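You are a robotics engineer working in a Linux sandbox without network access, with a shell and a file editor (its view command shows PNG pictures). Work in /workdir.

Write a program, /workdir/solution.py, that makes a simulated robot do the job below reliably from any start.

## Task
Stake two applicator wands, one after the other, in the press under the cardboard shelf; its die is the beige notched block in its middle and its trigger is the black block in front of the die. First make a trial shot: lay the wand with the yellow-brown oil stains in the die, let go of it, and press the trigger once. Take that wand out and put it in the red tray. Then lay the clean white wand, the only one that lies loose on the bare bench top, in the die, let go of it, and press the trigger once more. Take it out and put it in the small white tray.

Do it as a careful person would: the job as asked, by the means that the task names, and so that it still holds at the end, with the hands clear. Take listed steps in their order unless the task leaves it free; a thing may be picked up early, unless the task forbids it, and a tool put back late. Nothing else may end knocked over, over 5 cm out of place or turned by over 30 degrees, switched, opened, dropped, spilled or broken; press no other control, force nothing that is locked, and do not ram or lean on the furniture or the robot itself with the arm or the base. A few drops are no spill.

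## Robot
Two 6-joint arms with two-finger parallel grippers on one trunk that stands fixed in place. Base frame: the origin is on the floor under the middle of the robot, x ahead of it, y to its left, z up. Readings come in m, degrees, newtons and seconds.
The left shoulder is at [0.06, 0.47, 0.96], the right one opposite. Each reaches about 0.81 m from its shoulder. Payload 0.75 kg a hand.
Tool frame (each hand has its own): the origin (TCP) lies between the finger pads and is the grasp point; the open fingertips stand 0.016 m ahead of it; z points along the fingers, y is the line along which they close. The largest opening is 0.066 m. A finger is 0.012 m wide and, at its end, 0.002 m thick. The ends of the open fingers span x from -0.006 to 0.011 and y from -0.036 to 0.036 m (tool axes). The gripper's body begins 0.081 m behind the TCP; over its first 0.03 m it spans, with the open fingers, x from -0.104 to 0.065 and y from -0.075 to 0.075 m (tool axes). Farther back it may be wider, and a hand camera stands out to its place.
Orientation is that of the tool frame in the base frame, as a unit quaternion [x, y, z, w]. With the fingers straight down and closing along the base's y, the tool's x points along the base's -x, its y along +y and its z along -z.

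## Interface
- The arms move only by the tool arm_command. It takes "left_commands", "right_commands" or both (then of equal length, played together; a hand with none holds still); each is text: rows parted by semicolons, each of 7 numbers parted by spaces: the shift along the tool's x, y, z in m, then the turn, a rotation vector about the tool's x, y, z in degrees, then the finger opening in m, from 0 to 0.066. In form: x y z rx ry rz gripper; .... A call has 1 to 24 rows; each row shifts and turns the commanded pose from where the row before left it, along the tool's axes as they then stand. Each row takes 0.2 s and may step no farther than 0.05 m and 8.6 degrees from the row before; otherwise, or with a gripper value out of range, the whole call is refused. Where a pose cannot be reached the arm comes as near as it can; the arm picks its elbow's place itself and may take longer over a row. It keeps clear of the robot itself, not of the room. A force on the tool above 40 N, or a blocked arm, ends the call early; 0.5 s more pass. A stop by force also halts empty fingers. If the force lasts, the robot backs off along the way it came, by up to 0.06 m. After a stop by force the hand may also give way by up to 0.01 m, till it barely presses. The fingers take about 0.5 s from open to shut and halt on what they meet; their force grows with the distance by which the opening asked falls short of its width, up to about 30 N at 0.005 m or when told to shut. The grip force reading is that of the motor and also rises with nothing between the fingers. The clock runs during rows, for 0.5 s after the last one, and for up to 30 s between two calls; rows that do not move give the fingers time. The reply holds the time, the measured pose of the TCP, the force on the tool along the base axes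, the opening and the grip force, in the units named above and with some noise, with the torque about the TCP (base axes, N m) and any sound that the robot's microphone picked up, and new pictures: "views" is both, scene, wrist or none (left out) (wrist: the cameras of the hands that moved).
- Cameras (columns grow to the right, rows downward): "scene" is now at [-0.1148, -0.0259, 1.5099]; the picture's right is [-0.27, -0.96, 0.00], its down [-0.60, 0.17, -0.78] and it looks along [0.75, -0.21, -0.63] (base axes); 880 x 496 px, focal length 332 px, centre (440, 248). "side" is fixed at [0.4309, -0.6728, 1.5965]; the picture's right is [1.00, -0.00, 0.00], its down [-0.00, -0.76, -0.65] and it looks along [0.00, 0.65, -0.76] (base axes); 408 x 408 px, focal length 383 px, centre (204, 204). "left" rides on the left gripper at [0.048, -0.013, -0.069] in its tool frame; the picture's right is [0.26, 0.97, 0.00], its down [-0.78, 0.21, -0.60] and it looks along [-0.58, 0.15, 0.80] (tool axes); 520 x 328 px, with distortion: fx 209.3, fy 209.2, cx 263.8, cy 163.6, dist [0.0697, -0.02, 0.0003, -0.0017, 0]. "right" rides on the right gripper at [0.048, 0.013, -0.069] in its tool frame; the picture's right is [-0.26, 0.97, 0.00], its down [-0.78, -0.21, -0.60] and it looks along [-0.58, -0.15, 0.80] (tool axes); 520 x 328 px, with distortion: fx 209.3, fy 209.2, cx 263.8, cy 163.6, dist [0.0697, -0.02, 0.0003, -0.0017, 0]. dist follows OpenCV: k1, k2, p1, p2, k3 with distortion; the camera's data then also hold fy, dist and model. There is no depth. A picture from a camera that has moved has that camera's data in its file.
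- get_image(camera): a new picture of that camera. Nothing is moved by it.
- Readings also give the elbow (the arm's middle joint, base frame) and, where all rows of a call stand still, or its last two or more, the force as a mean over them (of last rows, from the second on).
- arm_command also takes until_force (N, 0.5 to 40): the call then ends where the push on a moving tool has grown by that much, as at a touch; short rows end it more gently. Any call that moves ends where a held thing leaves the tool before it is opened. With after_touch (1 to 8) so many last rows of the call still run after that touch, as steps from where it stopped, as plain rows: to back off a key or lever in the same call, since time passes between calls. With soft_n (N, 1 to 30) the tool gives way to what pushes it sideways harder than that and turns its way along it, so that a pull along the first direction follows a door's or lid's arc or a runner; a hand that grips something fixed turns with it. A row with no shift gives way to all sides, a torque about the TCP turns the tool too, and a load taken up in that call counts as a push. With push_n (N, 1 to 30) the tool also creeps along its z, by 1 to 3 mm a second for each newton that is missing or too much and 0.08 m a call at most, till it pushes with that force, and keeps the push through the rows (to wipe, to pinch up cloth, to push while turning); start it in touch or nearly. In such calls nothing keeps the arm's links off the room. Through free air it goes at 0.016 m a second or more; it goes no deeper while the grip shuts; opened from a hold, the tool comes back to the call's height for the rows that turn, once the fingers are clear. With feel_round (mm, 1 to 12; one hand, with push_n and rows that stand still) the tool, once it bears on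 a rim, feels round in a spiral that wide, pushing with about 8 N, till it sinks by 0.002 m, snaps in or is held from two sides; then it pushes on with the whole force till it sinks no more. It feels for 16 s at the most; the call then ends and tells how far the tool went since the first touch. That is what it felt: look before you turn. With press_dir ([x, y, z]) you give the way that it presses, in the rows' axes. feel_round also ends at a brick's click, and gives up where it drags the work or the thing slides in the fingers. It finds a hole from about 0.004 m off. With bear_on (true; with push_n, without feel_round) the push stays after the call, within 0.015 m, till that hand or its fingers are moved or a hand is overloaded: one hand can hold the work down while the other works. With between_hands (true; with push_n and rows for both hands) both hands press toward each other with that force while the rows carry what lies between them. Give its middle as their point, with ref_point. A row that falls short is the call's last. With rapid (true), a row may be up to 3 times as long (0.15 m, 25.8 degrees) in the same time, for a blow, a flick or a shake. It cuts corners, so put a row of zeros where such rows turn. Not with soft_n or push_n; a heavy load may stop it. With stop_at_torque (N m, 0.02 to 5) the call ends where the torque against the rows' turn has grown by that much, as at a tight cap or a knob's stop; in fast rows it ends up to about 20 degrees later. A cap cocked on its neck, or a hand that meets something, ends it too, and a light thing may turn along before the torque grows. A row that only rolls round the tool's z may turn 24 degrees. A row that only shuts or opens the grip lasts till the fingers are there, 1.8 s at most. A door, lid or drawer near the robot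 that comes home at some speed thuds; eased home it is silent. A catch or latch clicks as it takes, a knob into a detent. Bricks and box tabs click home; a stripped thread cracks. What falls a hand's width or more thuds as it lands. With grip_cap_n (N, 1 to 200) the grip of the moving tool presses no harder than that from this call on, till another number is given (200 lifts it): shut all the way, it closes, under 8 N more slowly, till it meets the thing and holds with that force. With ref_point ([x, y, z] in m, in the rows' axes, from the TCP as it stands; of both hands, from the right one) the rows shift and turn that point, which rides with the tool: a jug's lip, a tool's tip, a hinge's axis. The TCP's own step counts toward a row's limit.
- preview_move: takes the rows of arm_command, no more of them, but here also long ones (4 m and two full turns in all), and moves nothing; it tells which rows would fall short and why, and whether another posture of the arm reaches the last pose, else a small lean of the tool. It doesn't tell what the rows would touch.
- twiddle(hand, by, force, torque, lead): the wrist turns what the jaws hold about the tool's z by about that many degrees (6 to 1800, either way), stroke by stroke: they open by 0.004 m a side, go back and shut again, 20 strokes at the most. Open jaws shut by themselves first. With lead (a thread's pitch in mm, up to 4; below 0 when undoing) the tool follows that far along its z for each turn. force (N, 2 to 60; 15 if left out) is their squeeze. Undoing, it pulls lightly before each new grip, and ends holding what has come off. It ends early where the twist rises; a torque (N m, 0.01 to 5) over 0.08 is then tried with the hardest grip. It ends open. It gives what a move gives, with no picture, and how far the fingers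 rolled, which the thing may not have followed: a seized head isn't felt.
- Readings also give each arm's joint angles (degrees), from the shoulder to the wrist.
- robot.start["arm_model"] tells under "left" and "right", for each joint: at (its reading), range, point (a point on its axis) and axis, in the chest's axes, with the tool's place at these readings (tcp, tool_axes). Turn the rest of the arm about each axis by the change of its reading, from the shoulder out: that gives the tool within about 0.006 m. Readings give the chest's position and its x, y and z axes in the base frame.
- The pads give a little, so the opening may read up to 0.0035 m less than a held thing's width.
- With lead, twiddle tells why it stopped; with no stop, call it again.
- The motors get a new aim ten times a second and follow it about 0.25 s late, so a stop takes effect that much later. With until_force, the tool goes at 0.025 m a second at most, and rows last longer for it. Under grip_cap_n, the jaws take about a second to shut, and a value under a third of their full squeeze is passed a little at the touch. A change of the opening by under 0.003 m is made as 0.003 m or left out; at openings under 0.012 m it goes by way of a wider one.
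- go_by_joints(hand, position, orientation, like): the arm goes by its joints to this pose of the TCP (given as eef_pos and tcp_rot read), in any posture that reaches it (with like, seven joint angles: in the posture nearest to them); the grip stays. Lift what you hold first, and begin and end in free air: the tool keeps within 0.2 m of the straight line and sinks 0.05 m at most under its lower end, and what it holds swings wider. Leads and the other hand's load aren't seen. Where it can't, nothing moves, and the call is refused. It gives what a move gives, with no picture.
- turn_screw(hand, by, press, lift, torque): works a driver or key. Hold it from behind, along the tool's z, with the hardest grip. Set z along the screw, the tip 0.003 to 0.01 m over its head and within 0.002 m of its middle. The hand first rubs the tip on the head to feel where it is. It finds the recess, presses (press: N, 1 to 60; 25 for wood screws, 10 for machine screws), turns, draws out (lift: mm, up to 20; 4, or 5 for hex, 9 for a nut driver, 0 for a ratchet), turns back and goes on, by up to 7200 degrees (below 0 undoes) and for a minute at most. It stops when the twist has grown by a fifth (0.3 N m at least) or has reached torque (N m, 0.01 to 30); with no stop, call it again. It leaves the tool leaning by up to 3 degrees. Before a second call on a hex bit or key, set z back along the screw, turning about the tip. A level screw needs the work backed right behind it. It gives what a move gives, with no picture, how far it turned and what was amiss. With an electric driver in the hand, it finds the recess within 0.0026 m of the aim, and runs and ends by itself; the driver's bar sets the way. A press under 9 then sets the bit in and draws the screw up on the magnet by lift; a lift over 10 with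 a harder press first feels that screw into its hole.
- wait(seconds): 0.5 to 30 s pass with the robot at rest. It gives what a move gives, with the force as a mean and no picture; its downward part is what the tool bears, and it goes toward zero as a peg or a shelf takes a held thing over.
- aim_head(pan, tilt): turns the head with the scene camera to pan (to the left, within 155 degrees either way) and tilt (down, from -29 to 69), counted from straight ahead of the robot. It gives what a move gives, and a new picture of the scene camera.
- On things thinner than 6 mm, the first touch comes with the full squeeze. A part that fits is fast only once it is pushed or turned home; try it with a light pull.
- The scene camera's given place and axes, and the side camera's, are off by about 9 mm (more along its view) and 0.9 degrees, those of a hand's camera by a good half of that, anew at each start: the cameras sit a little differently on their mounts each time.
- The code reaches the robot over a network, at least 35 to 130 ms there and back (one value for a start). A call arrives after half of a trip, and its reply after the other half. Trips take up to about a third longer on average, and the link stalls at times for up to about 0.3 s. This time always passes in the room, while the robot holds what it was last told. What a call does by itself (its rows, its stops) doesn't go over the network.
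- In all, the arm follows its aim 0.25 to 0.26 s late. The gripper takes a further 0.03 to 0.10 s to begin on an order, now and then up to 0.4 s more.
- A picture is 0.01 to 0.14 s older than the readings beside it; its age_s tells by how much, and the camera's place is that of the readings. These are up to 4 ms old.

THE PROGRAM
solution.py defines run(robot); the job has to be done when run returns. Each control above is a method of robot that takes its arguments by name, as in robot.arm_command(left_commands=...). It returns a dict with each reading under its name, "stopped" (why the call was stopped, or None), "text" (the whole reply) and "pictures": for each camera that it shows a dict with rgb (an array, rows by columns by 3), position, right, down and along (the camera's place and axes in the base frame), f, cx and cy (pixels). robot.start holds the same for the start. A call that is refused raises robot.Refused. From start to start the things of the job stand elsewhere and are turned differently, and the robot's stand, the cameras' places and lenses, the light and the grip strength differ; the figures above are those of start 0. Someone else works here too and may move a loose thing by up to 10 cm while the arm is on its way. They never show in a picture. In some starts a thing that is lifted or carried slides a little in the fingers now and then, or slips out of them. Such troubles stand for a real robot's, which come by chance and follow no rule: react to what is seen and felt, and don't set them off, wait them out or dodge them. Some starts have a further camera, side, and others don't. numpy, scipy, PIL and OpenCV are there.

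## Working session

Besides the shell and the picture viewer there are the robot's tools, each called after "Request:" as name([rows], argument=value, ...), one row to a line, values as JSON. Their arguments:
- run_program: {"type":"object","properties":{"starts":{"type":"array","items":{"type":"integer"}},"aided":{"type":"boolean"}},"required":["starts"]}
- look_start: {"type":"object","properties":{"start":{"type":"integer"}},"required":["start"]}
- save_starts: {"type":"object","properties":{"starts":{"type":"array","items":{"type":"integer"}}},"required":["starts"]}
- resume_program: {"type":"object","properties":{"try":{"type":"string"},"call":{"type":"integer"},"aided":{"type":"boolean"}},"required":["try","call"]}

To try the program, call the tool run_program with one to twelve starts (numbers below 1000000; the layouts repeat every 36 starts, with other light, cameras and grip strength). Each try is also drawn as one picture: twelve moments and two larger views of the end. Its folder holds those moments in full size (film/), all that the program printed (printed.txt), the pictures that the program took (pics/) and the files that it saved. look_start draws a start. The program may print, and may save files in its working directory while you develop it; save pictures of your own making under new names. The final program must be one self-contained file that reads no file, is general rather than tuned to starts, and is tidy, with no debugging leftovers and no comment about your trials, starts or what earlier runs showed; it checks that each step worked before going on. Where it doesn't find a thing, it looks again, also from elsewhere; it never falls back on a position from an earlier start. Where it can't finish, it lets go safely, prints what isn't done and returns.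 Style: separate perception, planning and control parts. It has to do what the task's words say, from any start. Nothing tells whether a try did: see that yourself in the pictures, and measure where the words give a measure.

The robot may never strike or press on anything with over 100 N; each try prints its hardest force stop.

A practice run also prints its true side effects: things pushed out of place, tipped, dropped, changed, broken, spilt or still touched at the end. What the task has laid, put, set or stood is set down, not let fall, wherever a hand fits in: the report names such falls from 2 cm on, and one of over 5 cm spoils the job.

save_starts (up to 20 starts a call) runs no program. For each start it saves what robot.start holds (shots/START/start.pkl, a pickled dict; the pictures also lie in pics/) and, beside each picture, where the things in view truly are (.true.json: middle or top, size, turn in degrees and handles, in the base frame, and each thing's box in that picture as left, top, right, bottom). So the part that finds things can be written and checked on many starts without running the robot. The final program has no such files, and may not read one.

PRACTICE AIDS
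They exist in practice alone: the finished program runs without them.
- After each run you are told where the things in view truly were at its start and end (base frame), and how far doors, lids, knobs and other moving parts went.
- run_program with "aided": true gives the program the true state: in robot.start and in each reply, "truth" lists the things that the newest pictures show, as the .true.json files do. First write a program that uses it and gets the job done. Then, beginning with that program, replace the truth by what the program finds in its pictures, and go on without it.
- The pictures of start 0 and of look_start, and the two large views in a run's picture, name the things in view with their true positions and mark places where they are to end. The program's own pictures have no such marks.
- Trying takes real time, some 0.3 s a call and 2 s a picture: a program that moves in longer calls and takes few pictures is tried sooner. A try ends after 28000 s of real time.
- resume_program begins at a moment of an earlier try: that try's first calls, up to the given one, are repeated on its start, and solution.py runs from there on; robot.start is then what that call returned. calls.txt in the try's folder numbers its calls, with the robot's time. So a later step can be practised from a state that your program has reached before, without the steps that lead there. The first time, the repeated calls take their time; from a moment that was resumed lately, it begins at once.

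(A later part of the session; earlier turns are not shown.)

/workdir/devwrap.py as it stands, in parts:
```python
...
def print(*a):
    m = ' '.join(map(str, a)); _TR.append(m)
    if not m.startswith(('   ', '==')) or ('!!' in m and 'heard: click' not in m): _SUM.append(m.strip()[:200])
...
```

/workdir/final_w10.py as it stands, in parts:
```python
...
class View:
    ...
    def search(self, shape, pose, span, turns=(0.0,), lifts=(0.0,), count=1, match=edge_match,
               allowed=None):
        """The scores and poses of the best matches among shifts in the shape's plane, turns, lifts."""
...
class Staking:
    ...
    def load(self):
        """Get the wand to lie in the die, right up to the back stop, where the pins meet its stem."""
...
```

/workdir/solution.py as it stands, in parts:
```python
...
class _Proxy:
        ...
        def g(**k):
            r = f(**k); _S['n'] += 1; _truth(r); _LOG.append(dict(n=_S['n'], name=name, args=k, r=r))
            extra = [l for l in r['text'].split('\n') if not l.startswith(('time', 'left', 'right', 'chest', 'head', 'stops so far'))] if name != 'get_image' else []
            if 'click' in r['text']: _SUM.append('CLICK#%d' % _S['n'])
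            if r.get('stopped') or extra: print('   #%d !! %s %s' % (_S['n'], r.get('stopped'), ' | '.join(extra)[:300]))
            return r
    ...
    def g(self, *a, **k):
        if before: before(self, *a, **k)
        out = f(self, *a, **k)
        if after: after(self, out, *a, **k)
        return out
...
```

Request:
run_program(starts=[51020,50035,51030,51016,51013], aided=true)

```text
start 51020: the program ran to its end; ended at 616 s after 312 calls; force stops 0; side effects: none; picture: runs/036_start51020/film.png
truly, at the start (base frame, m): oil-stained wand middle [0.515, -0.347, 0.759], turned 0.0 degrees; middle press die top [0.535, -0.043, 0.787], turned -90.0 degrees; middle press trigger middle [0.524, -0.055, 0.785], slid to -0.0 (shut 0.0, open 0.003); reject tray middle [0.714, -0.452, 0.767], turned 142.0 degrees; applicator wand middle [0.545, 0.266, 0.759], turned -71.0 degrees; weighing tray middle [0.65, 0.335, 0.76], turned 0.0 degrees; staking pin middle [0.561, -0.122, 0.796], slid to -0.0 (shut 0.0, open 0.006)
truly, at the end (base frame, m): oil-stained wand middle [0.721, -0.445, 0.762], turned 90.0 degrees; middle press die top [0.535, -0.043, 0.787], turned -90.0 degrees; middle press trigger middle [0.524, -0.055, 0.785], slid to -0.0 (shut 0.0, open 0.003); reject tray middle [0.714, -0.452, 0.767], turned 142.0 degrees; applicator wand middle [0.636, 0.344, 0.763], turned 89.0 degrees; weighing tray middle [0.65, 0.335, 0.76], turned 0.0 degrees; square bottle cap middle [0.535, 0.377, 0.763], turned -42.0 degrees; masking tape roll middle [0.654, 0.208, 0.803], turned -20.0 degrees; wide tape roll middle [0.653, 0.206, 0.772], turned -70.0 degrees; staking pin middle [0.561, 0.011, 0.796], slid to -0.0 (shut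 0.0, open 0.006); flocked tip middle [0.671, 0.343, 0.763], turned 89.0 degrees; fan head middle [0.592, 0.572, 0.878], turned to -0.0 degrees (shut 0.0, open 45.0); wand stem middle [0.746, 0.119, 0.905], turned 128.0 degrees; fan rotor middle [0.592, 0.578, 0.88], turned to 0.0 degrees (shut 0.0, open 360.0); tissue pack middle [0.667, 0.452, 0.767], turned -8.0 degrees; wand stem middle [0.744, 0.095, 0.905], turned -72.0 degrees
truly, parts that move: middle press trigger slides from 0 (shut) to 3 (open) mm: -0 at the start, -0 to 3 on the way, -0 at the end; staking pin slides from 0 (shut) to 6 (open) mm: -0 at the start, -0 to 4.9 on the way, -0 at the end; fan head turns from 0 (shut) to 45 (open) degrees: -0 at the start, -0 to -0 on the way, -0 at the end; middle press air lever turns from 90 (shut) to 0 (open) degrees: 0 at the start, 0 to 0 on the way, 0 at the end; fan switch slides from 0 (shut) to 12 (open) mm: 0 at the start, 0 to 0 on the way, 0 at the end; fan rotor turns from 0 (shut) to 360 (open) degrees: 0 at the start, 0 to 0 on the way, 0 at the end; stapler arm turns from 0 (shut) to 9 (open) degrees: -0 at the start, -0 to -0 on the way, -0 at the end
die#79 [ 1  0 46] t90 | die#81 [ 1  0 46] t90 | CLICK#91 | die#102 [ 1  0 46] t90 | tray#133 [ 186 -402   12] t96 | clean wand: the wand is not where it was | clean wand: the wand is not where it was | clean wand: the wand is not where it was | die#256 [ 2  1 46] t90 | die#259 [ 2  1 46] t90 | CLICK#270 | die#280 [ 2  0 46] t90 | tray#311 [101 387  13] t90 | both wands are staked and in their trays | calls 312 cpu 106

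start 50035: the program ran to its end; ended at 928 s after 372 calls; force stops 1, the hardest at 40 N; side effects: none; picture: runs/036_start50035/film.png
truly, at the start (base frame, m): oil-stained wand middle [0.515, -0.397, 0.759], turned 0.0 degrees; middle press die top [0.535, -0.093, 0.787], turned -90.0 degrees; middle press trigger middle [0.524, -0.105, 0.785], slid to -0.0 (shut 0.0, open 0.003); reject tray middle [0.644, -0.401, 0.767], turned 146.0 degrees; applicator wand middle [0.545, 0.216, 0.759], turned -71.0 degrees; weighing tray middle [0.65, 0.285, 0.76], turned 0.0 degrees; staking pin middle [0.561, -0.039, 0.796], slid to -0.0 (shut 0.0, open 0.006); flocked tip middle [0.511, 0.205, 0.759], turned -71.0 degrees; masking tape roll middle [0.654, 0.158, 0.803], turned -20.0 degrees; wide tape roll middle [0.653, 0.156, 0.772], turned -70.0 degrees; square bottle cap middle [0.535, 0.327, 0.763], turned -42.0 degrees; wand stem middle [0.746, 0.069, 0.905], turned 128.0 degrees; wand stem middle [0.758, 0.019, 0.905], turned 118.0 degrees; wand stem middle [0.746, -0.048, 0.905], turned 146.0 degrees; wand stem middle [0.744, 0.045, 0.905], turned -72.0 degrees; wand stem middle [0.771, -0.049, 0.905], turned 178.0 degrees
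truly, at the end (base frame, m): oil-stained wand middle [0.654, -0.409, 0.762], turned -154.0 degrees; middle press die top [0.535, -0.093, 0.787], turned -90.0 degrees; middle press trigger middle [0.524, -0.105, 0.785], slid to -0.0 (shut 0.0, open 0.003); reject tray middle [0.644, -0.401, 0.767], turned 146.0 degrees; applicator wand middle [0.135, -0.116, 0.054], turned -137.0 degrees; weighing tray middle [0.65, 0.285, 0.76], turned 0.0 degrees; square bottle cap middle [0.535, 0.327, 0.763], turned -42.0 degrees; masking tape roll middle [0.654, 0.158, 0.803], turned -20.0 degrees; staking pin middle [0.561, -0.172, 0.796], slid to -0.0 (shut 0.0, open 0.006); wide tape roll middle [0.653, 0.156, 0.772], turned -70.0 degrees; staking pin middle [0.561, -0.039, 0.796], slid to -0.0 (shut 0.0, open 0.006); wand stem middle [0.746, 0.069, 0.905], turned 128.0 degrees; fan head middle [0.592, 0.522, 0.878], turned to -0.0 degrees (shut 0.0, open 45.0); fan rotor middle [0.592, 0.528, 0.88], turned to 0.0 degrees (shut 0.0, open 360.0); tissue pack middle [0.667, 0.402, 0.767], turned -8.0 degrees; wand stem middle [0.744, 0.045, 0.905], turned -72.0 degrees
truly, parts that move: middle press trigger slides from 0 (shut) to 3 (open) mm: -0 at the start, -0 to 2.6 on the way, -0 at the end; staking pin slides from 0 (shut) to 6 (open) mm: -0 at the start, -0 to 6 on the way, -0 at the end; fan head turns from 0 (shut) to 45 (open) degrees: -0 at the start, -0 to -0 on the way, -0 at the end; fan rotor turns from 0 (shut) to 360 (open) degrees: 0 at the start, 0 to 0 on the way, 0 at the end; middle press air lever turns from 90 (shut) to 0 (open) degrees: 0 at the start, 0 to 0 on the way, 0 at the end; fan switch slides from 0 (shut) to 12 (open) mm: 0 at the start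, 0 to 0 on the way, 0 at the end; stapler arm turns from 0 (shut) to 9 (open) degrees: -0 at the start, -0 to -0 on the way, -0 at the end
die#74 [ 2  2 46] t90 | die#76 [ 2  2 46] t90 | CLICK#88 | die#100 [ 2  0 46] t90 | #123 !! stopped in row 5 (right hand): the force on the tool passed its limit at 40 N (the readings are from after the stop); the commanded pose is now the measured one stopped in row 5 (right hand):  | tray#136 [ 119 -316   12] t96 | clean wand: the wand is not where it was | clean wand: the wand is not where it was | die#258 [ 1 -2 46] t90 | die#261 [ 1 -2 46] t90 | CLICK#271 | #272 !! None heard: thud, thud | die#283 [-401  -23 -696] t96 | clean wand: the wand was not found | die#298 [-401  -23 -696] t96 | clean wand: the wand was not found | die#313 [-400  -23 -696] t96 | clean wand: the wand was not found | die#328 [-400  -23 -696] t96 | clean wand: the wand was not found | die#343 [-400  -23 -696] t96 | clean wand: the wand was not found | die#358 [-400  -23 -696] t96 | clean wand: the wand was not found | not done: put the clean wand in the white tray | calls 372 cpu 315

start 51030: the program ran to its end; ended at 554 s after 285 calls; force stops 0; side effects: none; picture: runs/036_start51030/film.png
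truly, at the start (base frame, m): oil-stained wand middle [0.465, -0.297, 0.759], turned 0.0 degrees; middle press die top [0.485, 0.007, 0.787], turned -90.0 degrees; middle press trigger middle [0.474, -0.005, 0.785], slid to -0.0 (shut 0.0, open 0.003); reject tray middle [0.569, -0.415, 0.767], turned -70.0 degrees; applicator wand middle [0.495, 0.316, 0.759], turned -71.0 degrees; weighing tray middle [0.6, 0.372, 0.76], turned -179.0 degrees; staking pin middle [0.511, -0.072, 0.796], slid to -0.0 (shut 0.0, open 0.006); staking pin middle [0.511, 0.061, 0.796], slid to -0.0 (shut 0.0, open 0.006); flocked tip middle [0.465, -0.332, 0.759], turned 0.0 degrees; wand stem middle [0.696, 0.052, 0.905], turned 146.0 degrees; flocked tip middle [0.461, 0.305, 0.759], turned -71.0 degrees; wand stem middle [0.721, 0.051, 0.905], turned 178.0 degrees
truly, at the end (base frame, m): middle press die top [0.485, 0.007, 0.787], turned -90.0 degrees; middle press trigger middle [0.474, -0.005, 0.785], slid to -0.0 (shut 0.0, open 0.003); reject tray middle [0.569, -0.415, 0.767], turned -70.0 degrees; applicator wand middle [0.587, 0.37, 0.762], turned -125.0 degrees; weighing tray middle [0.6, 0.372, 0.76], turned -179.0 degrees; square bottle cap middle [0.485, 0.427, 0.763], turned -42.0 degrees; masking tape roll middle [0.604, 0.258, 0.803], turned -20.0 degrees; wide tape roll middle [0.603, 0.256, 0.772], turned -70.0 degrees; staking pin middle [0.511, 0.061, 0.796], slid to -0.0 (shut 0.0, open 0.006); flocked tip middle [0.621, 0.361, 0.758], turned -123.0 degrees; wand stem middle [0.696, 0.169, 0.905], turned 128.0 degrees; fan head middle [0.542, 0.622, 0.878], turned to -0.0 degrees (shut 0.0, open 45.0); tissue pack middle [0.617, 0.502, 0.767], turned -8.0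 degrees; wand stem middle [0.694, 0.145, 0.905], turned -72.0 degrees; wand stem middle [0.708, 0.119, 0.905], turned 118.0 degrees; fan switch middle [0.56, 0.598, 0.773], slid to 0.0 (shut 0.0, open 0.012)
truly, parts that move: middle press trigger slides from 0 (shut) to 3 (open) mm: -0 at the start, -0 to 3 on the way, -0 at the end; staking pin slides from 0 (shut) to 6 (open) mm: -0 at the start, -0 to 4.9 on the way, -0 at the end; fan head turns from 0 (shut) to 45 (open) degrees: -0 at the start, -0 to -0 on the way, -0 at the end; fan rotor turns from 0 (shut) to 360 (open) degrees: 0 at the start, 0 to 0 on the way, 0 at the end; middle press air lever turns from 90 (shut) to 0 (open) degrees: 0 at the start, 0 to 0 on the way, 0 at the end; fan switch slides from 0 (shut) to 12 (open) mm: 0 at the start, 0 to 0 on the way, 0 at the end
die#79 [ 2 -1 46] t90 | die#81 [ 2 -1 46] t90 | CLICK#94 | die#104 [ 2  0 46] t90 | tray#134 [  92 -418   12] t96 | die#220 [ 0  1 46] t90 | die#223 [ 0  1 46] t90 | CLICK#236 | die#247 [ 0  0 46] t90 | tray#284 [102 363  12] t97 | both wands are staked and in their trays | calls 285 cpu 76

start 51016: the program ran to its end; ended at 542 s after 300 calls; force stops 0; side effects: none; picture: runs/036_start51016/film.png
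truly, at the start (base frame, m): oil-stained wand middle [0.465, -0.247, 0.759], turned 0.0 degrees; middle press die top [0.485, 0.057, 0.787], turned -90.0 degrees; middle press trigger middle [0.474, 0.045, 0.785], slid to -0.0 (shut 0.0, open 0.003); reject tray middle [0.584, -0.36, 0.767], turned -56.0 degrees; applicator wand middle [0.495, 0.366, 0.759], turned -71.0 degrees; weighing tray middle [0.622, 0.421, 0.76], turned 179.0 degrees; staking pin middle [0.511, -0.022, 0.796], slid to -0.0 (shut 0.0, open 0.006); flocked tip middle [0.465, -0.282, 0.759], turned 0.0 degrees; staking pin middle [0.511, 0.111, 0.796], slid to -0.0 (shut 0.0, open 0.006); flocked tip middle [0.461, 0.355, 0.759], turned -71.0 degrees; wand stem middle [0.696, 0.219, 0.905], turned 128.0 degrees; masking tape roll middle [0.604, 0.308, 0.803], turned -20.0 degrees; wand stem middle [0.708, 0.169, 0.905], turned 118.0 degrees; wand stem middle [0.694, 0.195, 0.905], turned -72.0 degrees; wand stem middle [0.696, 0.102, 0.905], turned 146.0 degrees; wide tape roll middle [0.603, 0.306, 0.772], turned -70.0 degrees
truly, at the end (base frame, m): oil-stained wand middle [0.591, -0.356, 0.762], turned 80.0 degrees; middle press die top [0.485, 0.057, 0.787], turned -90.0 degrees; middle press trigger middle [0.474, 0.045, 0.785], slid to -0.0 (shut 0.0, open 0.003); reject tray middle [0.584, -0.36, 0.767], turned -56.0 degrees; applicator wand middle [0.617, 0.402, 0.762], turned 77.0 degrees; weighing tray middle [0.622, 0.421, 0.76], turned 179.0 degrees; square bottle cap middle [0.485, 0.477, 0.763], turned -42.0 degrees; masking tape roll middle [0.604, 0.308, 0.803], turned -20.0 degrees; wide tape roll middle [0.603, 0.306, 0.772], turned -70.0 degrees; staking pin middle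 [0.511, 0.111, 0.796], slid to -0.0 (shut 0.0, open 0.006); wand stem middle [0.696, 0.219, 0.905], turned 128.0 degrees; fan head middle [0.542, 0.672, 0.878], turned to -0.0 degrees (shut 0.0, open 45.0); fan rotor middle [0.542, 0.678, 0.88], turned to 0.0 degrees (shut 0.0, open 360.0); flocked tip middle [0.651, 0.396, 0.758], turned 77.0 degrees; wand stem middle [0.694, 0.195, 0.905], turned -72.0 degrees; tissue pack middle [0.617, 0.552, 0.767], turned -8.0 degrees
truly, parts that move: middle press trigger slides from 0 (shut) to 3 (open) mm: -0 at the start, -0 to 2.8 on the way, -0 at the end; staking pin slides from 0 (shut) to 6 (open) mm: -0 at the start, -0 to 4.9 on the way, -0 at the end; middle press air lever turns from 90 (shut) to 0 (open) degrees: 0 at the start, 0 to 0 on the way, 0 at the end; fan head turns from 0 (shut) to 45 (open) degrees: -0 at the start, -0 to -0 on the way, -0 at the end; fan rotor turns from 0 (shut) to 360 (open) degrees: 0 at the start, 0 to 0 on the way, 0 at the end; fan switch slides from 0 (shut) to 12 (open) mm: 0 at the start, 0 to 0 on the way, 0 at the end; stapler arm turns from 0 (shut) to 9 (open) degrees: -0 at the start, -0 to -0 on the way, -0 at the end
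die#96 [ 1  1 46] t90 | die#98 [ 1  1 46] t90 | CLICK#107 | die#118 [ 1  0 46] t90 | tray#151 [ 106 -413   12] t96 | die#237 [ 1  0 46] t90 | die#240 [ 1  0 46] t90 | CLICK#249 | die#261 [ 2  0 46] t90 | tray#299 [132 345  12] t96 | both wands are staked and in their trays | calls 300 cpu 79

start 51013: the program ran to its end; ended at 534 s after 276 calls; force stops 0; side effects: none; picture: runs/036_start51013/film.png
truly, at the start (base frame, m): oil-stained wand middle [0.465, -0.347, 0.759], turned 0.0 degrees; middle press die top [0.485, -0.043, 0.787], turned -90.0 degrees; middle press trigger middle [0.474, -0.055, 0.785], slid to -0.0 (shut 0.0, open 0.003); reject tray middle [0.658, -0.48, 0.767], turned -9.0 degrees; applicator wand middle [0.495, 0.266, 0.759], turned -71.0 degrees; weighing tray middle [0.6, 0.335, 0.76], turned 0.0 degrees; staking pin middle [0.511, 0.011, 0.796], slid to -0.0 (shut 0.0, open 0.006); flocked tip middle [0.461, 0.255, 0.759], turned -71.0 degrees; staking pin middle [0.511, -0.122, 0.796], slid to -0.0 (shut 0.0, open 0.006); flocked tip middle [0.465, -0.382, 0.759], turned 0.0 degrees; masking tape roll middle [0.604, 0.208, 0.803], turned -20.0 degrees; wand stem middle [0.696, 0.119, 0.905], turned 128.0 degrees; wide tape roll middle [0.603, 0.206, 0.772], turned -70.0 degrees; wand stem middle [0.708, 0.069, 0.905], turned 118.0 degrees; square bottle cap middle [0.485, 0.377, 0.763], turned -42.0 degrees; wand stem middle [0.694, 0.095, 0.905], turned -72.0 degrees
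truly, at the end (base frame, m): middle press die top [0.485, -0.043, 0.787], turned -90.0 degrees; middle press trigger middle [0.474, -0.055, 0.785], slid to -0.0 (shut 0.0, open 0.003); reject tray middle [0.658, -0.48, 0.767], turned -9.0 degrees; applicator wand middle [0.584, 0.312, 0.762], turned 72.0 degrees; weighing tray middle [0.6, 0.335, 0.76], turned 0.0 degrees; square bottle cap middle [0.485, 0.377, 0.763], turned -42.0 degrees; masking tape roll middle [0.604, 0.208, 0.803], turned -20.0 degrees; staking pin middle [0.511, -0.122, 0.796], slid to -0.0 (shut 0.0, open 0.006); wide tape roll middle [0.603, 0.206, 0.772], turned -70.0 degrees; staking pin middle [0.511, 0.011, 0.796], slid to -0.0 (shut 0.0, open 0.006); flocked tip middle [0.619, 0.312, 0.758], turned 66.0 degrees; fan head middle [0.542, 0.572, 0.878], turned to -0.0 degrees (shut 0.0, open 45.0); wand stem middle [0.696, 0.119, 0.905], turned 128.0 degrees; fan rotor middle [0.542, 0.578, 0.88], turned to 0.0 degrees (shut 0.0, open 360.0); tissue pack middle [0.617, 0.452, 0.767], turned -8.0 degrees; wand stem middle [0.694, 0.095, 0.905], turned -72.0 degrees
truly, parts that move: middle press trigger slides from 0 (shut) to 3 (open) mm: -0 at the start, -0 to 1.9 on the way, -0 at the end; staking pin slides from 0 (shut) to 6 (open) mm: -0 at the start, -0 to 4.9 on the way, -0 at the end; fan head turns from 0 (shut) to 45 (open) degrees: -0 at the start, -0 to -0 on the way, -0 at the end; fan rotor turns from 0 (shut) to 360 (open) degrees: 0 at the start, 0 to 0 on the way, 0 at the end; middle press air lever turns from 90 (shut) to 0 (open) degrees: 0 at the start, 0 to 0 on the way, 0 at the end; fan switch slides from 0 (shut) to 12 (open) mm: 0 at the start, 0 to 0 on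 the way, 0 at the end; stapler arm turns from 0 (shut) to 9 (open) degrees: -0 at the start, -0 to -0 on the way, -0 at the end
die#81 [ 1  0 46] t90 | die#83 [ 1  0 46] t90 | CLICK#94 | die#105 [ 1  1 46] t90 | tray#137 [ 174 -446   13] t90 | die#214 [ 2  1 46] t90 | die#217 [ 2  1 46] t90 | CLICK#227 | die#239 [ 2  1 46] t90 | tray#275 [ 99 355  12] t96 | both wands are staked and in their trays | calls 276 cpu 70
```

```bash
cd /workdir && cat devwrap.py | head -100; grep -n -E "^#?(25[6-9]|26[0-9]|27[0-4]) " runs/036_start50035/trace.txt | cut -c1-260
```

```text
# ---------------- development wrapper (not part of the final program) ----------------
import pickle as _pk, traceback as _tb, time as _time
np.set_printoptions(precision=1, suppress=True, linewidth=200)
import builtins as _b
_TR = []; _SUM = []
def print(*a):
    m = ' '.join(map(str, a)); _TR.append(m)
    if not m.startswith(('   ', '==')) or ('!!' in m and 'heard: click' not in m): _SUM.append(m.strip()[:200])
_LOG = []; _S = dict(n=0, truth={}, org=None, q=0, hands={})
def _ypr(T):
    a = Rotation.from_matrix(T[:3, :3] @ np.diag([1., -1, -1])).as_euler('ZXY', degrees=True)
    return '(%s y%.0f p%.0f r%.0f)' % (T[:3, 3] * 1000, a[0], -a[2], a[1])
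def _wp(T): return '(%s h%.1f d%.1f)' % (T[:3, 3] * 1000, heading(T) / DEG, -np.arcsin(T[2, 0]) / DEG)
def _truth(r):
    for t in r.get('truth', []) or []: _S['truth'][t['name']] = dict(t, n=_S['n'])
    if _S['org'] is None and 'middle press die' in _S['truth']: _S['org'] = np.array(_S['truth']['middle press die']['top']) - [0, 0, .037]
def _tw(side):
    t = _S['truth'].get(_S.get('wand') or ('oil-stained wand' if side == 'right' else 'applicator wand'))
    if t is None or _S['org'] is None or t['n'] != _S['n']: return None
    return np.array(t['centre']) - _S['org'], t.get('yaw', 0) - 90, t.get('tilt')
class _Proxy:
    def __init__(s, robot): s._r = robot; s.start = robot.start; s.Refused = robot.Refused; _truth(robot.start)
    def __getattr__(s, name):
        f = getattr(s._r, name)
        def g(**k):
            r = f(**k); _S['n'] += 1; _truth(r); _LOG.append(dict(n=_S['n'], name=name, args=k, r=r))
            extra = [l for l in r['text'].split('\n') if not l.startswith(('time', 'left', 'right', 'chest', 'head', 'stops so far'))] if name != 'get_image' else []
            if 'click' in r['text']: _SUM.append('CLICK#%d' % _S['n'])
            if r.get('stopped') or extra: print('   #%d !! %s %s' % (_S['n'], r.get('stopped'), ' | '.join(extra)[:300]))
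            return r
        return g
def _wrap(cls, name, after=None, before=None):
    f = getattr(cls, name)
    def g(self, *a, **k):
        if before: before(self, *a, **k)
        out = f(self, *a, **k)
        if after: after(self, out, *a, **k)
        return out
    setattr(cls, name, g)
_wrap(Hand, '__init__', after=lambda s, o, robot, side: _S['hands'].__setitem__(side, s))
for _n in ('find_press', 'find_tray', 'find_wand', 'take_loose', 'take_from_die', 'put_down', 'release', 'lay_in_die', 'press_trigger', 'lay_in_tray', 'lies_in_tray', 'over_die', 'get_clear'):
    if hasattr(Hand, _n): _wrap(Hand, _n, before=lambda s, *a, _n=_n, **k: print('== %s %s #%d' % (s.side, _n, _S['n'])))
def _after_match(o, fit, view, shape, block, *a, **k):
    e = o.estimator; s = _S['hands'][e.side]; was = e.snapshot(); e.keep(fit)
    _LOG.append(dict(n=_S['n'], name='track', side=s.side, block=block, shape=getattr(shape, 'name', type(shape).__name__), fit=tuple(fit), before=tuple(was), ok=True, q=fit.quality, holding=s.holding, obstacles=dict(s.planner.obstacles)))
    m = '   #%d %s q%.2f' % (_S['n'], {MOUNT.start: 'fing', STATION.start: 'press', LYING.start: 'lying' if shape is WAND else 'tray', HELD.start: 'held'}[block.start], fit.quality)
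    if isinstance(shape, WandShape):
        W = e.pose(LYING) if block == LYING else s.tool @ e.pose(HELD)
        m += ' ' + _wp(W)
        t = _tw(_S.get('cur') or s.side)
        if t: m += ' true %s err %s tilt %s' % ((t[0] * 1000).round().astype(int), (transform(W, [.0165, 0, 0]) - t[0]) * 1000, t[2])
        m += ' intool %s' % (transform(inv(s.tool) @ W, [0, 0, 0]) * 1000)
    elif block == LYING: m += ' ' + _wp(e.pose(LYING))
    elif block == STATION: m += ' tool ' + _ypr(s.tool)
    e.keep(was)
    if block == MOUNT and fit.quality > .7: return
    print(m)
_wrap(Observer, 'match', after=_after_match)
_wrap(Observer, 'follow_held', before=lambda o, v: _S.__setitem__('h0', o.estimator.pose(HELD)), after=lambda o, _, v: (lambda d: (abs(d[4]) > .06 or abs(d[0]) > .004) and print('SLID#%d x%.0f d%.0f' % (_S['n'], d[0] * 1000, d[4] / DEG)))(step_of(inv(_S['h0']) @ o.estimator.pose(HELD))))
_wrap(Observer, 'find_press', after=lambda o, ok, *a: print('   #%d wide press %s' % (_S['n'], ok)))
_wrap(Observer, 'looks_like', after=lambda o, ok, v, st: print('   looks_like %s %s' % (st, ok)))
for _n in ('sink', 'slide', 'travel'):
    _wrap(Hand, _n, before=lambda s, *a, **k: _S.__setitem__('n0', _S['n']), after=lambda s, o, goal, *a, _n=_n, **k: print('   #%d %s(%d) %s err %s rot %.1f e%.0f' % (_S['n'], _n, _S['n'] - _S['n0'], _ypr(goal), (s.tool[:3, 3] - goal[:3, 3]) * 1000, norm(step_of(inv(goal) @ s.tool)[3:]) / DEG, s.arm.joints[2] / DEG)))
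_wrap(Hand, 'set_fingers', after=lambda s, o, w: w == 0 and s.arm.gap > .004 and print('   #%d fingers -> %.1f force %s' % (_S['n'], s.arm.gap * 1000, s.arm.reply[s.side + '_grip_force'])))
def _note(tag):
    def f(s, o, *a, **k):
        side = _S.get('cur') or s.side
        t = _S['truth'].get('oil-stained wand' if side == 'right' else 'applicator wand')
        if t and _S['org'] is not None: _SUM.append('%s#%d %s t%s%s' % (tag, _S['n'], ((np.array(t['centre']) - _S['org']) * 1000).round().astype(int), t.get('tilt'), '' if t['n'] == _S['n'] else '(old)'))
        else: _SUM.append('%s#%d' % (tag, _S['n']))
    return f
_wrap(Staking, 'carry_out', before=lambda s: _S.__setitem__('cur', s.hand.side))
_wrap(Hand, 'see_in_die', after=_note('die'))
_wrap(Hand, 'lies_in_tray', after=_note('tray'))
def _cb(a, due, goal, braced=False):
    h = _S['hands'][a.side]; _S['cr'] = (h.tool[:3, 3], h.estimator.tool(goal)[:3, 3], braced)
def _ca(a, o, *r, **k):
    p, g, b = _S['cr']; n = _S['hands'][a.side].tool[:3, 3]; print('   #%d creep%s ask %s got %s' % (_S['n'], 'B' * int(b), (g - p) * 1000, (n - p) * 1000))
_wrap(Arm, 'creep', before=_cb, after=_ca)
_wrap(Arm, 'lift_off', before=lambda a, h: _S.__setitem__('lo', (_S['hands'][a.side].tool[:3, 3], _S['n'])), after=lambda a, o, h: print('   #%d lift_off(%d) got %s e%.0f' % (_S['n'], _S['n'] - _S['lo'][1], (_S['hands'][a.side].tool[:3, 3] - _S['lo'][0]) * 1000, a.joints[2] / DEG)))
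_run = run
def run(robot):
    _LOG.append(dict(n=0, name='start', r=robot.start)); t0 = _time.process_time()
    try: _run(_Proxy(robot))
    except Exception: print(_tb.format_exc()[-900:])
    _pk.dump(_LOG, open('log.pkl', 'wb')); print('calls', _S['n'], 'cpu %.0f' % (_time.process_time() - t0))
    open('trace.txt', 'w').write('\n'.join(_TR) + '\n'); _b.print(' | '.join(_SUM))
```

```bash
cd /workdir && awk '/== left lay_in_die/{f=1} f' runs/036_start50035/trace.txt | head -60 | cut -c1-220; echo ......; grep -n -B8 -A6 '#123 !!' runs/036_start50035/trace.txt | cut -c1-200
```

```text
== left lay_in_die #240
   #241 travel(1) ([-33.6   3.4 107.8] y3 p34 r-30) err [-0.3 -2.4  4.8] rot 0.5 e34
   #242 held q0.81 ([-25.9  -2.5 105.6] h-0.0 d5.1) true [-12  -1 104] err [ 2.6 -1.5  0.1] tilt 96 intool [ 2.5  0.3 10.6]
   #242 press q0.65 tool ([-34.8   1.  110.7] y3 p34 r-30)
   #243 slide(1) ([-27.9   3.6  84.8] y3 p34 r-30) err [-2.1 -3.   3.9] rot 0.6 e33
   #244 held q0.91 ([-21.8  -3.2  82.7] h0.1 d5.4) true [-7 -2 82] err [ 1.6 -1.2 -0.8] tilt 95 intool [ 2.4  0.5 10.5]
   #244 press q0.64 tool ([-30.    0.4  89.1] y3 p34 r-30)
   #245 creep ask [  4.    3.3 -11.5] got [  4.6   3.  -11.3]
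   #246 creep ask [ 0.4  0.3 -4. ] got [-0.7 -0.2 -3.7]
   #247 creep ask [ 1.3  0.5 -1.3] got [ 1.4  0.9 -0.6]
   #247 sink(3) ([-24.8   3.7  72.8] y3 p34 r-30) err [0.1 0.4 0.8] rot 0.7 e31
   #248 held q0.92 ([-16.8   0.5  67.4] h0.5 d5.4) true [-1  1 66] err [ 0.6 -0.4 -0.1] tilt 95 intool [ 2.3  0.5 10.2]
   #248 press q0.61 tool ([-24.5   3.8  73.5] y3 p34 r-30)
   #249 creep ask [ 1.8 -0.1 -7.8] got [ 1.6  1.1 -9.5]
   #250 creep ask [ 0.9 -1.2 -1.3] got [ 1.5 -1.9 -0.5]
   #250 sink(2) ([-22.    3.7  62.8] y3 p34 r-30) err [ 0.6 -0.7  0.7] rot 0.5 e30
   #251 held q0.86 ([-13.5  -0.7  57.8] h-0.2 d5.1) true [ 2  0 57] err [ 0.9 -0.7 -0.7] tilt 95 intool [ 2.3  0.5 10.1]
   #251 press q0.57 tool ([-21.1   2.9  63.8] y2 p34 r-30)
   #252 creep ask [-0.9  0.8 -1. ] got [ 0.3  0.1 -0.2]
   #253 creepB ask [-1.1  0.6 -0.8] got [-1.2  1.1 -1.2]
   #253 sink(2) ([-21.9   3.6  62.8] y2 p34 r-30) err [-0.1  0.4 -0.4] rot 1.0 e30
== left release #253
   #255 lift_off(1) got [0.7 0.2 1.7] e30
   #256 slide(1) ([-22.8  29.6 107. ] y3 p34 r-29) err [-1.9 -4.6  5. ] rot 0.7 e41
   #258 press q0.68 tool ([-25.6  25.3 111.9] y3 p33 r-29)
   #258 lying q0.74 ([-14.5  -4.2  46. ] h4.2 d0.1) true [ 1 -2 46] err [ 1.  -0.9 -0. ] tilt 90 intool [-31.7  -6.3  65.5]
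   #259 travel(1) ([-150.  300.  250.] y10 p20 r0) err [-0.8 -3.1  5.4] rot 1.4 e89
== right press_trigger #259
   #260 travel(1) ([-17.8 -25.   96.2] y-0 p30 r4) err [ 0.1 -3.6 -1.2] rot 0.8 e71
   #261 press q0.67 tool ([-17.9 -27.5  95.6] y-0 p30 r3)
   #261 lying q0.66 ([-14.8  -3.2  45.9] h5.0 d0.0) true [ 1 -2 46] err [ 0.6  0.2 -0.1] tilt 90 intool [-23.2 -21.2  45.6]
   #263 slide(1) ([-17.8 -25.   73.2] y-0 p30 r4) err [ 0.2 -2.3  0. ] rot 0.7 e72
   #264 press q0.67 tool ([-17.4 -27.4  72.7] y-0 p31 r4)
   #265 creep ask [ -0.4   2.4 -11.7] got [ -1.1   1.7 -12. ]
   #266 creep ask [ 0.8  0.6 -3.7] got [ 0.8  1.6 -2.7]
   #267 creep ask [-0.  -1.  -1.9] got [-1.3 -0.7 -3.6]
   #267 sink(3) ([-17.8 -25.   56.2] y-0 p30 r4) err [-1.3  0.3 -1.8] rot 0.4 e72
   #271 !! None heard: click, thud
   #272 !! None heard: thud, thud
   #275 lift_off(4) got [ 4.1  2.4 10.2] e72
== right get_clear #275
   #278 lift_off(3) got [1.4 2.3 7.9] e72
   #279 slide(1) ([-14.6 -27.1 105.1] y-0 p31 r5) err [-0.2 -1.3 -0.2] rot 0.7 e72
   #281 travel(1) ([-150. -300.  250.] y-10 p20 r-0) err [-1.1 -1.1  4.3] rot 1.4 e110
== left over_die #281
   #282 travel(1) ([-22.8  30.5  98.8] y-0 p35 r-30) err [-0.  -1.2  3.5] rot 0.4 e45
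   #283 press q0.67 tool ([-23.   28.2 103. ] y0 p35 r-30)
   #283 lying q0.33 ([-12.2  -3.   46.1] h-1.8 d0.0) true [-401  -23 -696] err [405.3  19.5 742.1] tilt 96 intool [-28.1  -1.9  59.4]
   #283 lying q0.37 ([-11.2 -13.2  48.6] h2.1 d-7.3) true [-401  -23 -696] err [406.2  10.4 746.7] tilt 96 intool [-28.9   8.1  62.4]
== left find_wand #283
   #284 travel(1) ([-40. 310. 130.] y5 p35 r0) err [-1.7 -2.9  3.5] rot 0.9 e93
   #285 lying q0.20 ([-59.3 357.1   8.7] h-96.8 d1.4) true [-401  -23 -696] err [339.8 363.7 704.3] tilt 96 intool [-82.9 -53.1  95. ]
   #285 lying q0.54 ([ 52.  344.2  10.5] h92.1 d-5.4) true [-401  -23 -696] err [452.4 383.6 708.1] tilt 96 intool [ 10.  -29.  155.2]
   #285 lying q0.33 ([ 49.1 398.8   7.8] h-80.1 d1.9) true [-401  -23 -696] err [453.  405.6 703.3] tilt 96 intool [  7.6 -84.9 159.3]
   #285 lying q0.37 ([ 53.5 413.    7.5] h-90.5 d0.5) true [-401  -23 -696] err [454.3 419.5 703.3] tilt 96 intool [ 11.7 -99.1 162.8]
   #286 travel(1) ([-30. 380. 150.] y15 p35 r0) err [-1.8 -4.4  2.5] rot 1.3 e97
   #287 lying q0.32 ([ 45.6 344.9   9.7] h89.7 d0.0) true [-401  -23 -696] err [446.7 384.4 705.6] tilt 96 intool [-26.1  46.9 156.2]
   #287 lying q0.18 ([-57.8 427.8   8.7] h-98.4 d0.7) true [-401  -23 -696] err [340.8 434.5 704.5] tilt 96 intool [-90.7 -60.6 110.9]
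   #287 lying q0.50 ([ 68.9 412.6   9. ] h-0.2 d-3.2) true [-401  -23 -696] err [486.3 435.6 705.9] tilt 96 intool [  6.9 -12.7 178.6]
   #287 lying q0.37 ([ 49.3 401.    9.6] h-85.8 d-0.4) true [-401  -23 -696] err [451.5 407.5 705.7] tilt 96 intool [-10.4  -5.5 165.2]
......
131-   #118 tray q0.95 ([ 108.5 -308.     0.1] h-34.4 d-0.1)
132-   #118 tray q0.39 ([ 105.6 -317.7   -0.2] h-22.8 d0.1)
133-   #118 tray q0.83 ([  96.1 -326.     0.2] h-34.0 d0.0)
134-   #118 tray q0.39 ([ 102.2 -317.9    0.1] h-21.3 d0.0)
135-   #118 tray q0.95 ([ 108.5 -308.     0.1] h-34.4 d-0.1)
136-   #121 travel(3) ([ 121.8 -350.3   85.8] y97 p15 r1) err [-0.   0.5 -1.3] rot 0.5 e17
137-   #122 held q0.94 ([ 121.8 -344.8   74.4] h96.2 d19.7) true [ 114 -331   69] err [ 6.1  1.7 -0.2] tilt 111 intool [ 2.1 -0.1 12.7]
138-   #122 tray q1.00 ([ 114.3 -306.9   -0.2] h-34.4 d0.1)
139:   #123 !! stopped in row 5 (right hand): the force on the tool passed its limit at 40 N (the readings are from after the stop); the commanded pose is now the measured one stopped in row 5 (right 
140-   #124 slide(2) ([ 126.3 -341.3   55.8] y97 p15 r1) err [ 2.6 -0.7 13.8] rot 1.3 e17
141-   #125 creep ask [ -2.8   2.3 -19.9] got [ -3.5  -0.1 -21.5]
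142-   #126 creep ask [ 0.4  4.3 -5.5] got [ 1.6  5.  -0.8]
143-   #127 creep ask [-1.2 -0.7 -5. ] got [-2.2  0.4 -8.3]
144-   #127 sink(3) ([ 125.6 -337.3   40.8] y97 p15 r1) err [-0.9  0.7 -1.8] rot 0.6 e21
145-== right release #127
```

```bash
cd /workdir && cat > t62.py <<'E'
import glob,re,sys
rows=[]
for f in sorted(glob.glob('runs/*/trace.txt')):
    if int(f[5:8])<15: continue
    L=open(f).read().split('\n')
    for i,l in enumerate(L):
        if 'press_trigger' in l:
            blk=L[i+1:i+22]; ly=[b for b in blk if ' lying ' in b]
            if not ly: continue
            m=re.search(r'\(\[(.*?)\] h(.*?) d',ly[0]); t=re.search(r'true \[(.*?)\]',ly[0])
            thud=any('thud' in b for b in blk)
            p=list(map(float,m.group(1).split()))
            rows.append((abs(float(m.group(2))),f[5:-10],p,m.group(2),t and t.group(1),thud))
print(len(rows))
for r in sorted(rows,key=lambda r:-r[0])[:22]: print(*r[1:])
print([r[1] for r in rows if r[-1]])
E
python t62.py; cat > pl.py <<'E'
import sys,glob,pickle
import numpy as np
from PIL import Image,ImageDraw
# pl.py run:n,n [crop]
ims=[]
for a in sys.argv[1:]:
    r,ns=a.split(':'); log=pickle.load(open(glob.glob('runs/'+r)[0]+'/log.pkl','rb'))
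    for n in map(int,ns.split(',')):
        for e in log:
            if e['n']==n and 'r' in e:
                for k,p in e['r']['pictures'].items():
                    im=Image.fromarray(np.asarray(p['rgb'])); ImageDraw.Draw(im).text((4,4),'%s #%d %s'%(r[-5:],n,k),fill=(255,0,0)); ims.append(im)
C=min(3,len(ims)); W,H=520,328
out=Image.new('RGB',(C*W,H*((len(ims)+C-1)//C)))
for i,im in enumerate(ims): out.paste(im.resize((W,H)),(i%C*W,i//C*H))
out.save('tmp/seq.png')
E
python pl.py 036_start50035:251,258,261,264,283
```

```text
144
029_start41009 [-14.2, -3.4, 46.0] 5.7  2 -2 46 False
036_start50035 [-14.8, -3.2, 45.9] 5.0  1 -2 46 True
029_start41005 [-14.1, -3.1, 45.9] 4.9  2 -2 46 False
036_start50035 [-14.0, 3.7, 46.0] -4.8  2  2 46 False
024_start20011 [-15.0, 3.7, 46.0] -4.4 None False
025_start20011 [-14.4, -2.6, 45.9] 4.4  1 -2 46 False
025_start49 [-14.0, -2.7, 45.9] 4.4  2 -2 46 False
031_start42010 [-13.9, 3.2, 45.9] -4.2  2  2 46 False
031_start42023 [-13.9, 3.5, 45.9] -4.0  2  2 46 False
031_start42016 [-13.8, 3.1, 46.0] -3.5  2  2 46 False
030_start41008 [-14.4, -1.7, 46.0] 3.3  1 -2 46 False
030_start41013 [-14.8, -1.1, 45.9] 3.2  1 -1 46 False
021_start3003 [-14.8, -2.0, 45.9] 3.0  1 -2 46 False
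023_start47 [-14.3, -1.3, 46.0] 3.0  2 -1 46 False
029_start41008 [-14.7, 2.8, 45.9] -3.0  1  1 46 False
024_start20102 [-14.0, 2.7, 45.9] -2.9 None False
024_start20102 [-14.7, 2.4, 45.9] -2.9 None False
026_start30024 [-14.4, -2.0, 45.9] 2.9  2 -2 46 False
026_start30052 [-14.1, 2.2, 46.0] -2.9  2  1 46 False
031_start42014 [-14.0, 2.5, 46.0] -2.8  2  1 46 False
021_start8008 [-13.9, -1.8, 45.9] 2.7  2 -1 46 False
024_start20405 [-14.0, 2.8, 45.9] -2.7 None False
['036_start50035']
```

View /workdir/tmp/seq.png

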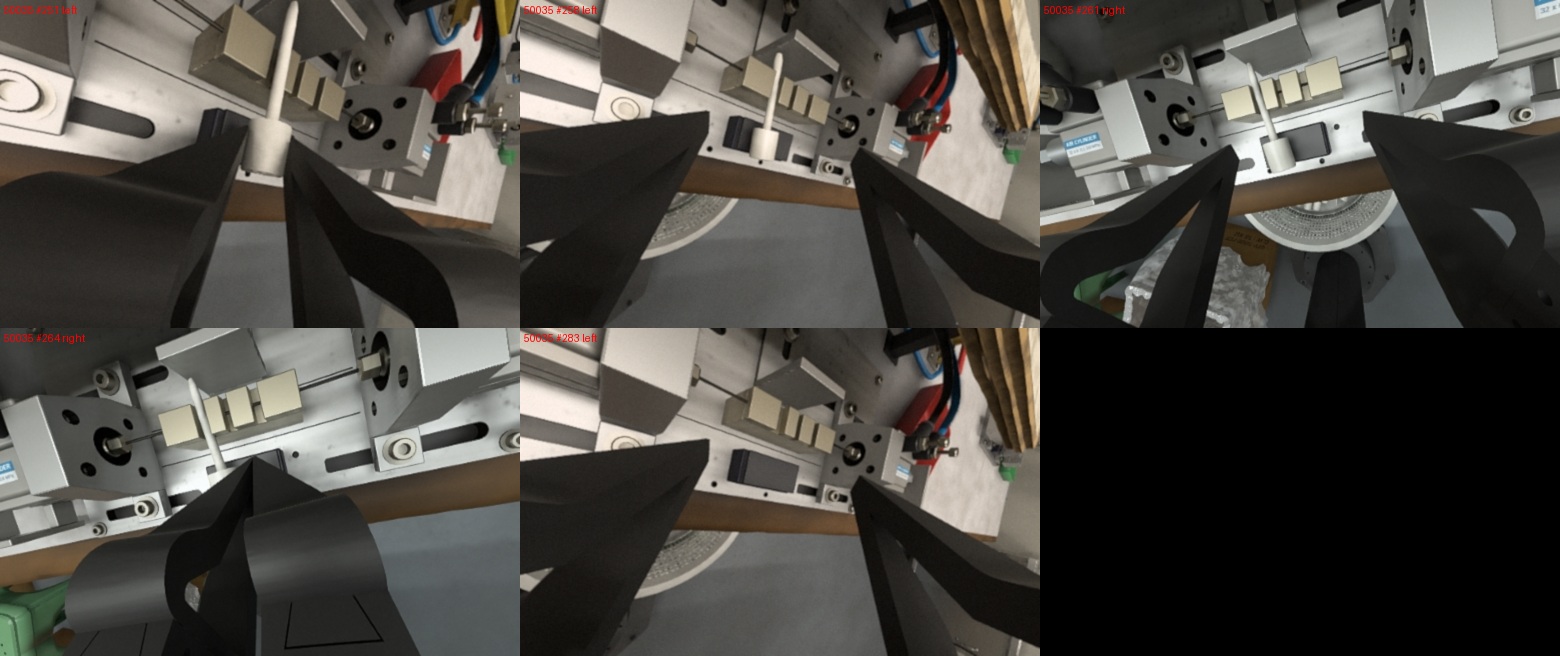

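```bash
cd /workdir && python - <<'E'
import pickle,numpy as np
log=pickle.load(open('runs/036_start50035/log.pkl','rb'))
for e in log:
    if 'r' in e and 264<=e['n']<=273:
        r=e['r']; print(e['n'],r['time'],np.round(np.array(r['right_eef_pos'])*1000,1),r['right_contact_force'],[ (t['name'],t['centre'],t.get('value')) for t in r.get('truth',[]) or [] if 'applic' in t['name'] or 'trigger' in t['name']])
        if e['n']==264: print([t for t in r['truth'] if any(k in t['name'] for k in('applic','trigger','pin','flock'))]); 
        if e['n']==270: print(e['args'])
E
cat > exp30.py <<'E'
import numpy as np
from scipy.spatial.transform import Rotation
PRE=__PRE__; STEP=__STEP__
def run(robot):
    R=Rotation.from_quat(robot.start['right_tcp_rot']).as_matrix()
    def go(v,views='both',n=1):
        s=R.T@np.array(v)*.001
        r=robot.arm_command(right_commands='%f %f %f 0 0 0 0; 0 0 0 0 0 0 0'%tuple(s),views=views)
        T={t['name']:t for t in r.get('truth',[]) or []}
        w=T.get('applicator wand'); f=T.get('flocked tip'); g=T.get('middle press trigger')
        print(np.round(np.array(r['right_eef_pos'])*1000,1),w and (w['centre'],w.get('yaw'),w.get('tilt')),f and f['centre'],g and g['centre'],[l for l in r['text'].split('\n') if l.startswith('heard')])
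        return 'click' in r['text']
    for v in PRE: go(v)
    for _ in range(30):
        if go((0,0,-STEP)): break
    go((0,0,0)); go((0,0,0))
E
sed 's/__PRE__/[]/; s/__STEP__/1.5/' exp30.py > solution.py
```

```text
264 553.3 [ 512.4 -108.2  826.9] [1.0, 2.1, 5.6] [('middle press trigger', [0.524, -0.105, 0.785], None), ('applicator wand', [0.536, -0.095, 0.796], None)]
[{'name': 'middle press trigger', 'centre': [0.524, -0.105, 0.785], 'moves': 'slides', 'axis': [0.0, 0.0, -1.0], 'now': -0.0, 'shut_open': [0.0, 0.003]}, {'name': 'applicator wand', 'centre': [0.536, -0.095, 0.796], 'size': [0.018, 0.018, 0.054], 'yaw': 95.0, 'tilt': 90, 'foot_top_z': [0.783, 0.808]}, {'name': 'flocked tip', 'centre': [0.571, -0.092, 0.796], 'size': [0.006, 0.005, 0.028], 'yaw': 95.0, 'tilt': 90, 'foot_top_z': [0.792, 0.8]}, {'name': 'staking pin', 'centre': [0.561, -0.172, 0.796], 'moves': 'slides', 'axis': [0.0, 1.0, 0.0], 'now': -0.0, 'shut_open': [0.0, 0.006]}, {'name': 'staking pin', 'centre': [0.561, -0.039, 0.796], 'moves': 'slides', 'axis': [0.0, -1.0, 0.0], 'now': -0.0, 'shut_open': [0.0, 0.006]}]
265 554.6 [ 511.1 -106.3  814.8] [-2.6, -2.3, 4.3] [('middle press trigger', [0.524, -0.105, 0.785], None), ('applicator wand', [0.536, -0.095, 0.796], None)]
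266 555.8 [ 511.8 -104.6  812.1] [-0.3, 1.4, 4.9] [('middle press trigger', [0.524, -0.105, 0.785], None), ('applicator wand', [0.536, -0.095, 0.796], None)]
267 556.9 [ 510.5 -105.3  808.4] [-7.4, -8.2, 3.0] [('middle press trigger', [0.524, -0.105, 0.785], None), ('applicator wand', [0.536, -0.095, 0.796], None)]
268 557.9 [ 510.5 -105.5  806.3] [-7.1, -6.7, 4.3] [('middle press trigger', [0.524, -0.105, 0.785], None), ('applicator wand', [0.536, -0.095, 0.796], None)]
269 558.9 [ 510.2 -105.9  805.2] [-10.1, -9.6, 5.0] [('middle press trigger', [0.524, -0.105, 0.785], None), ('applicator wand', [0.536, -0.095, 0.796], None)]
270 559.9 [ 510.6 -106.1  804.7] [-6.4, -5.9, 5.0] [('middle press trigger', [0.524, -0.105, 0.784], None), ('applicator wand', [0.536, -0.095, 0.795], None)]
{'right_commands': '-0.000785 0.000129 0.001271 -0.000000 -0.000000 -0.000000 0.000000; 0.000000 -0.000000 0.000000 -0.000000 -0.000000 -0.000000 0.000000'}
271 560.8 [ 510.9 -106.   803.8] [-4.2, -3.8, 6.6] [('middle press trigger', [0.524, -0.105, 0.783], None), ('applicator wand', [0.383, -0.073, 0.694], None)]
272 562.0 [ 511.9 -105.   805.6] [1.5, 2.6, -6.2] [('middle press trigger', [0.524, -0.105, 0.785], None), ('applicator wand', [0.135, -0.116, 0.054], None)]
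273 563.1 [ 513.3 -105.   808.1] [7.1, 7.8, -6.8] [('middle press trigger', [0.524, -0.105, 0.785], None), ('applicator wand', [0.134, -0.116, 0.054], None)]
```

Request:
resume_program(try="036_start50035", call=267, aided=true)

```text
start 50035: the program ran to its end; ended at 563 s after 6 calls; force stops 1, the hardest at 40 N; side effects: press key is still touched; picture: runs/037_start50035/film.png
truly, at the start (base frame, m): oil-stained wand middle [0.515, -0.397, 0.759], turned 0.0 degrees; middle press die top [0.535, -0.093, 0.787], turned -90.0 degrees; middle press trigger middle [0.524, -0.105, 0.785], slid to -0.0 (shut 0.0, open 0.003); reject tray middle [0.644, -0.401, 0.767], turned 146.0 degrees; applicator wand middle [0.545, 0.216, 0.759], turned -71.0 degrees; weighing tray middle [0.65, 0.285, 0.76], turned 0.0 degrees; staking pin middle [0.561, -0.039, 0.796], slid to -0.0 (shut 0.0, open 0.006); flocked tip middle [0.511, 0.205, 0.759], turned -71.0 degrees; masking tape roll middle [0.654, 0.158, 0.803], turned -20.0 degrees; wide tape roll middle [0.653, 0.156, 0.772], turned -70.0 degrees; square bottle cap middle [0.535, 0.327, 0.763], turned -42.0 degrees; wand stem middle [0.746, 0.069, 0.905], turned 128.0 degrees; wand stem middle [0.758, 0.019, 0.905], turned 118.0 degrees; wand stem middle [0.746, -0.048, 0.905], turned 146.0 degrees; wand stem middle [0.744, 0.045, 0.905], turned -72.0 degrees; wand stem middle [0.771, -0.049, 0.905], turned 178.0 degrees
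truly, at the end (base frame, m): oil-stained wand middle [0.654, -0.409, 0.762], turned -154.0 degrees; middle press die top [0.535, -0.093, 0.787], turned -90.0 degrees; middle press trigger middle [0.524, -0.105, 0.784], slid to 0.0017 (shut 0.0, open 0.003); reject tray middle [0.644, -0.401, 0.767], turned 146.0 degrees; applicator wand middle [0.538, -0.089, 0.799], turned -75.0 degrees; weighing tray middle [0.65, 0.285, 0.76], turned 0.0 degrees; flocked tip middle [0.572, -0.097, 0.804], turned -49.0 degrees; staking pin middle [0.561, -0.166, 0.796], slid to 0.006 (shut 0.0, open 0.006); staking pin middle [0.561, -0.045, 0.796], slid to 0.006 (shut 0.0, open 0.006); wand stem middle [0.746, -0.048, 0.905], turned 146.0 degrees; wand stem middle [0.771, -0.049, 0.905], turned 178.0 degrees; wand stem middle [0.758, 0.019, 0.905], turned 118.0 degrees; cardboard sheet middle [0.787, -0.058, 0.878], turned -90.0 degrees; cardboard sheet middle [0.787, -0.06, 0.885], turned -91.0 degrees; cardboard sheet middle [0.787, -0.062, 0.892], turned -90.0 degrees; plastic bag middle [0.781, -0.039, 0.912]
truly, parts that move: middle press trigger slides from 0 (shut) to 3 (open) mm: -0 at the start, -0 to 2.6 on the way, 1.7 at the end; staking pin slides from 0 (shut) to 6 (open) mm: -0 at the start, -0 to 6 on the way, 6 at the end; fan head turns from 0 (shut) to 45 (open) degrees: -0 at the start, -0 to -0 on the way, -0 at the end; fan rotor turns from 0 (shut) to 360 (open) degrees: 0 at the start, 0 to 0 on the way, 0 at the end; middle press air lever turns from 90 (shut) to 0 (open) degrees: 0 at the start, 0 to 0 on the way, 0 at the end; stapler arm turns from 0 (shut) to 9 (open) degrees: -0 at the start, -0 to -0 on the way, -0 at the end
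[ 510.2 -105.8  806.3] ([0.536, -0.095, 0.796], 95.0, 90) [0.571, -0.092, 0.796] [0.524, -0.105, 0.785] []
[ 510.2 -105.9  805.2] ([0.536, -0.095, 0.796], 94.0, 89) [0.571, -0.092, 0.796] [0.524, -0.105, 0.785] []
[ 510.6 -106.1  804.7] ([0.536, -0.095, 0.795], 94.0, 89) [0.571, -0.092, 0.796] [0.524, -0.105, 0.784] []
[ 511.  -105.6  804. ] ([0.538, -0.089, 0.799], -76.0, 81) [0.572, -0.097, 0.804] [0.524, -0.105, 0.784] ['heard: click']
[ 511.5 -105.2  804.1] ([0.538, -0.089, 0.799], -76.0, 80) [0.572, -0.097, 0.804] [0.524, -0.105, 0.784] []
[ 511.4 -105.2  803.9] ([0.538, -0.089, 0.799], -75.0, 80) [0.572, -0.097, 0.804] [0.524, -0.105, 0.784] []
```

```bash
cd /workdir && sed 's/__PRE__/[]/; s/__STEP__/4.0/' exp30.py > solution.py
```

```text
(no output)
```

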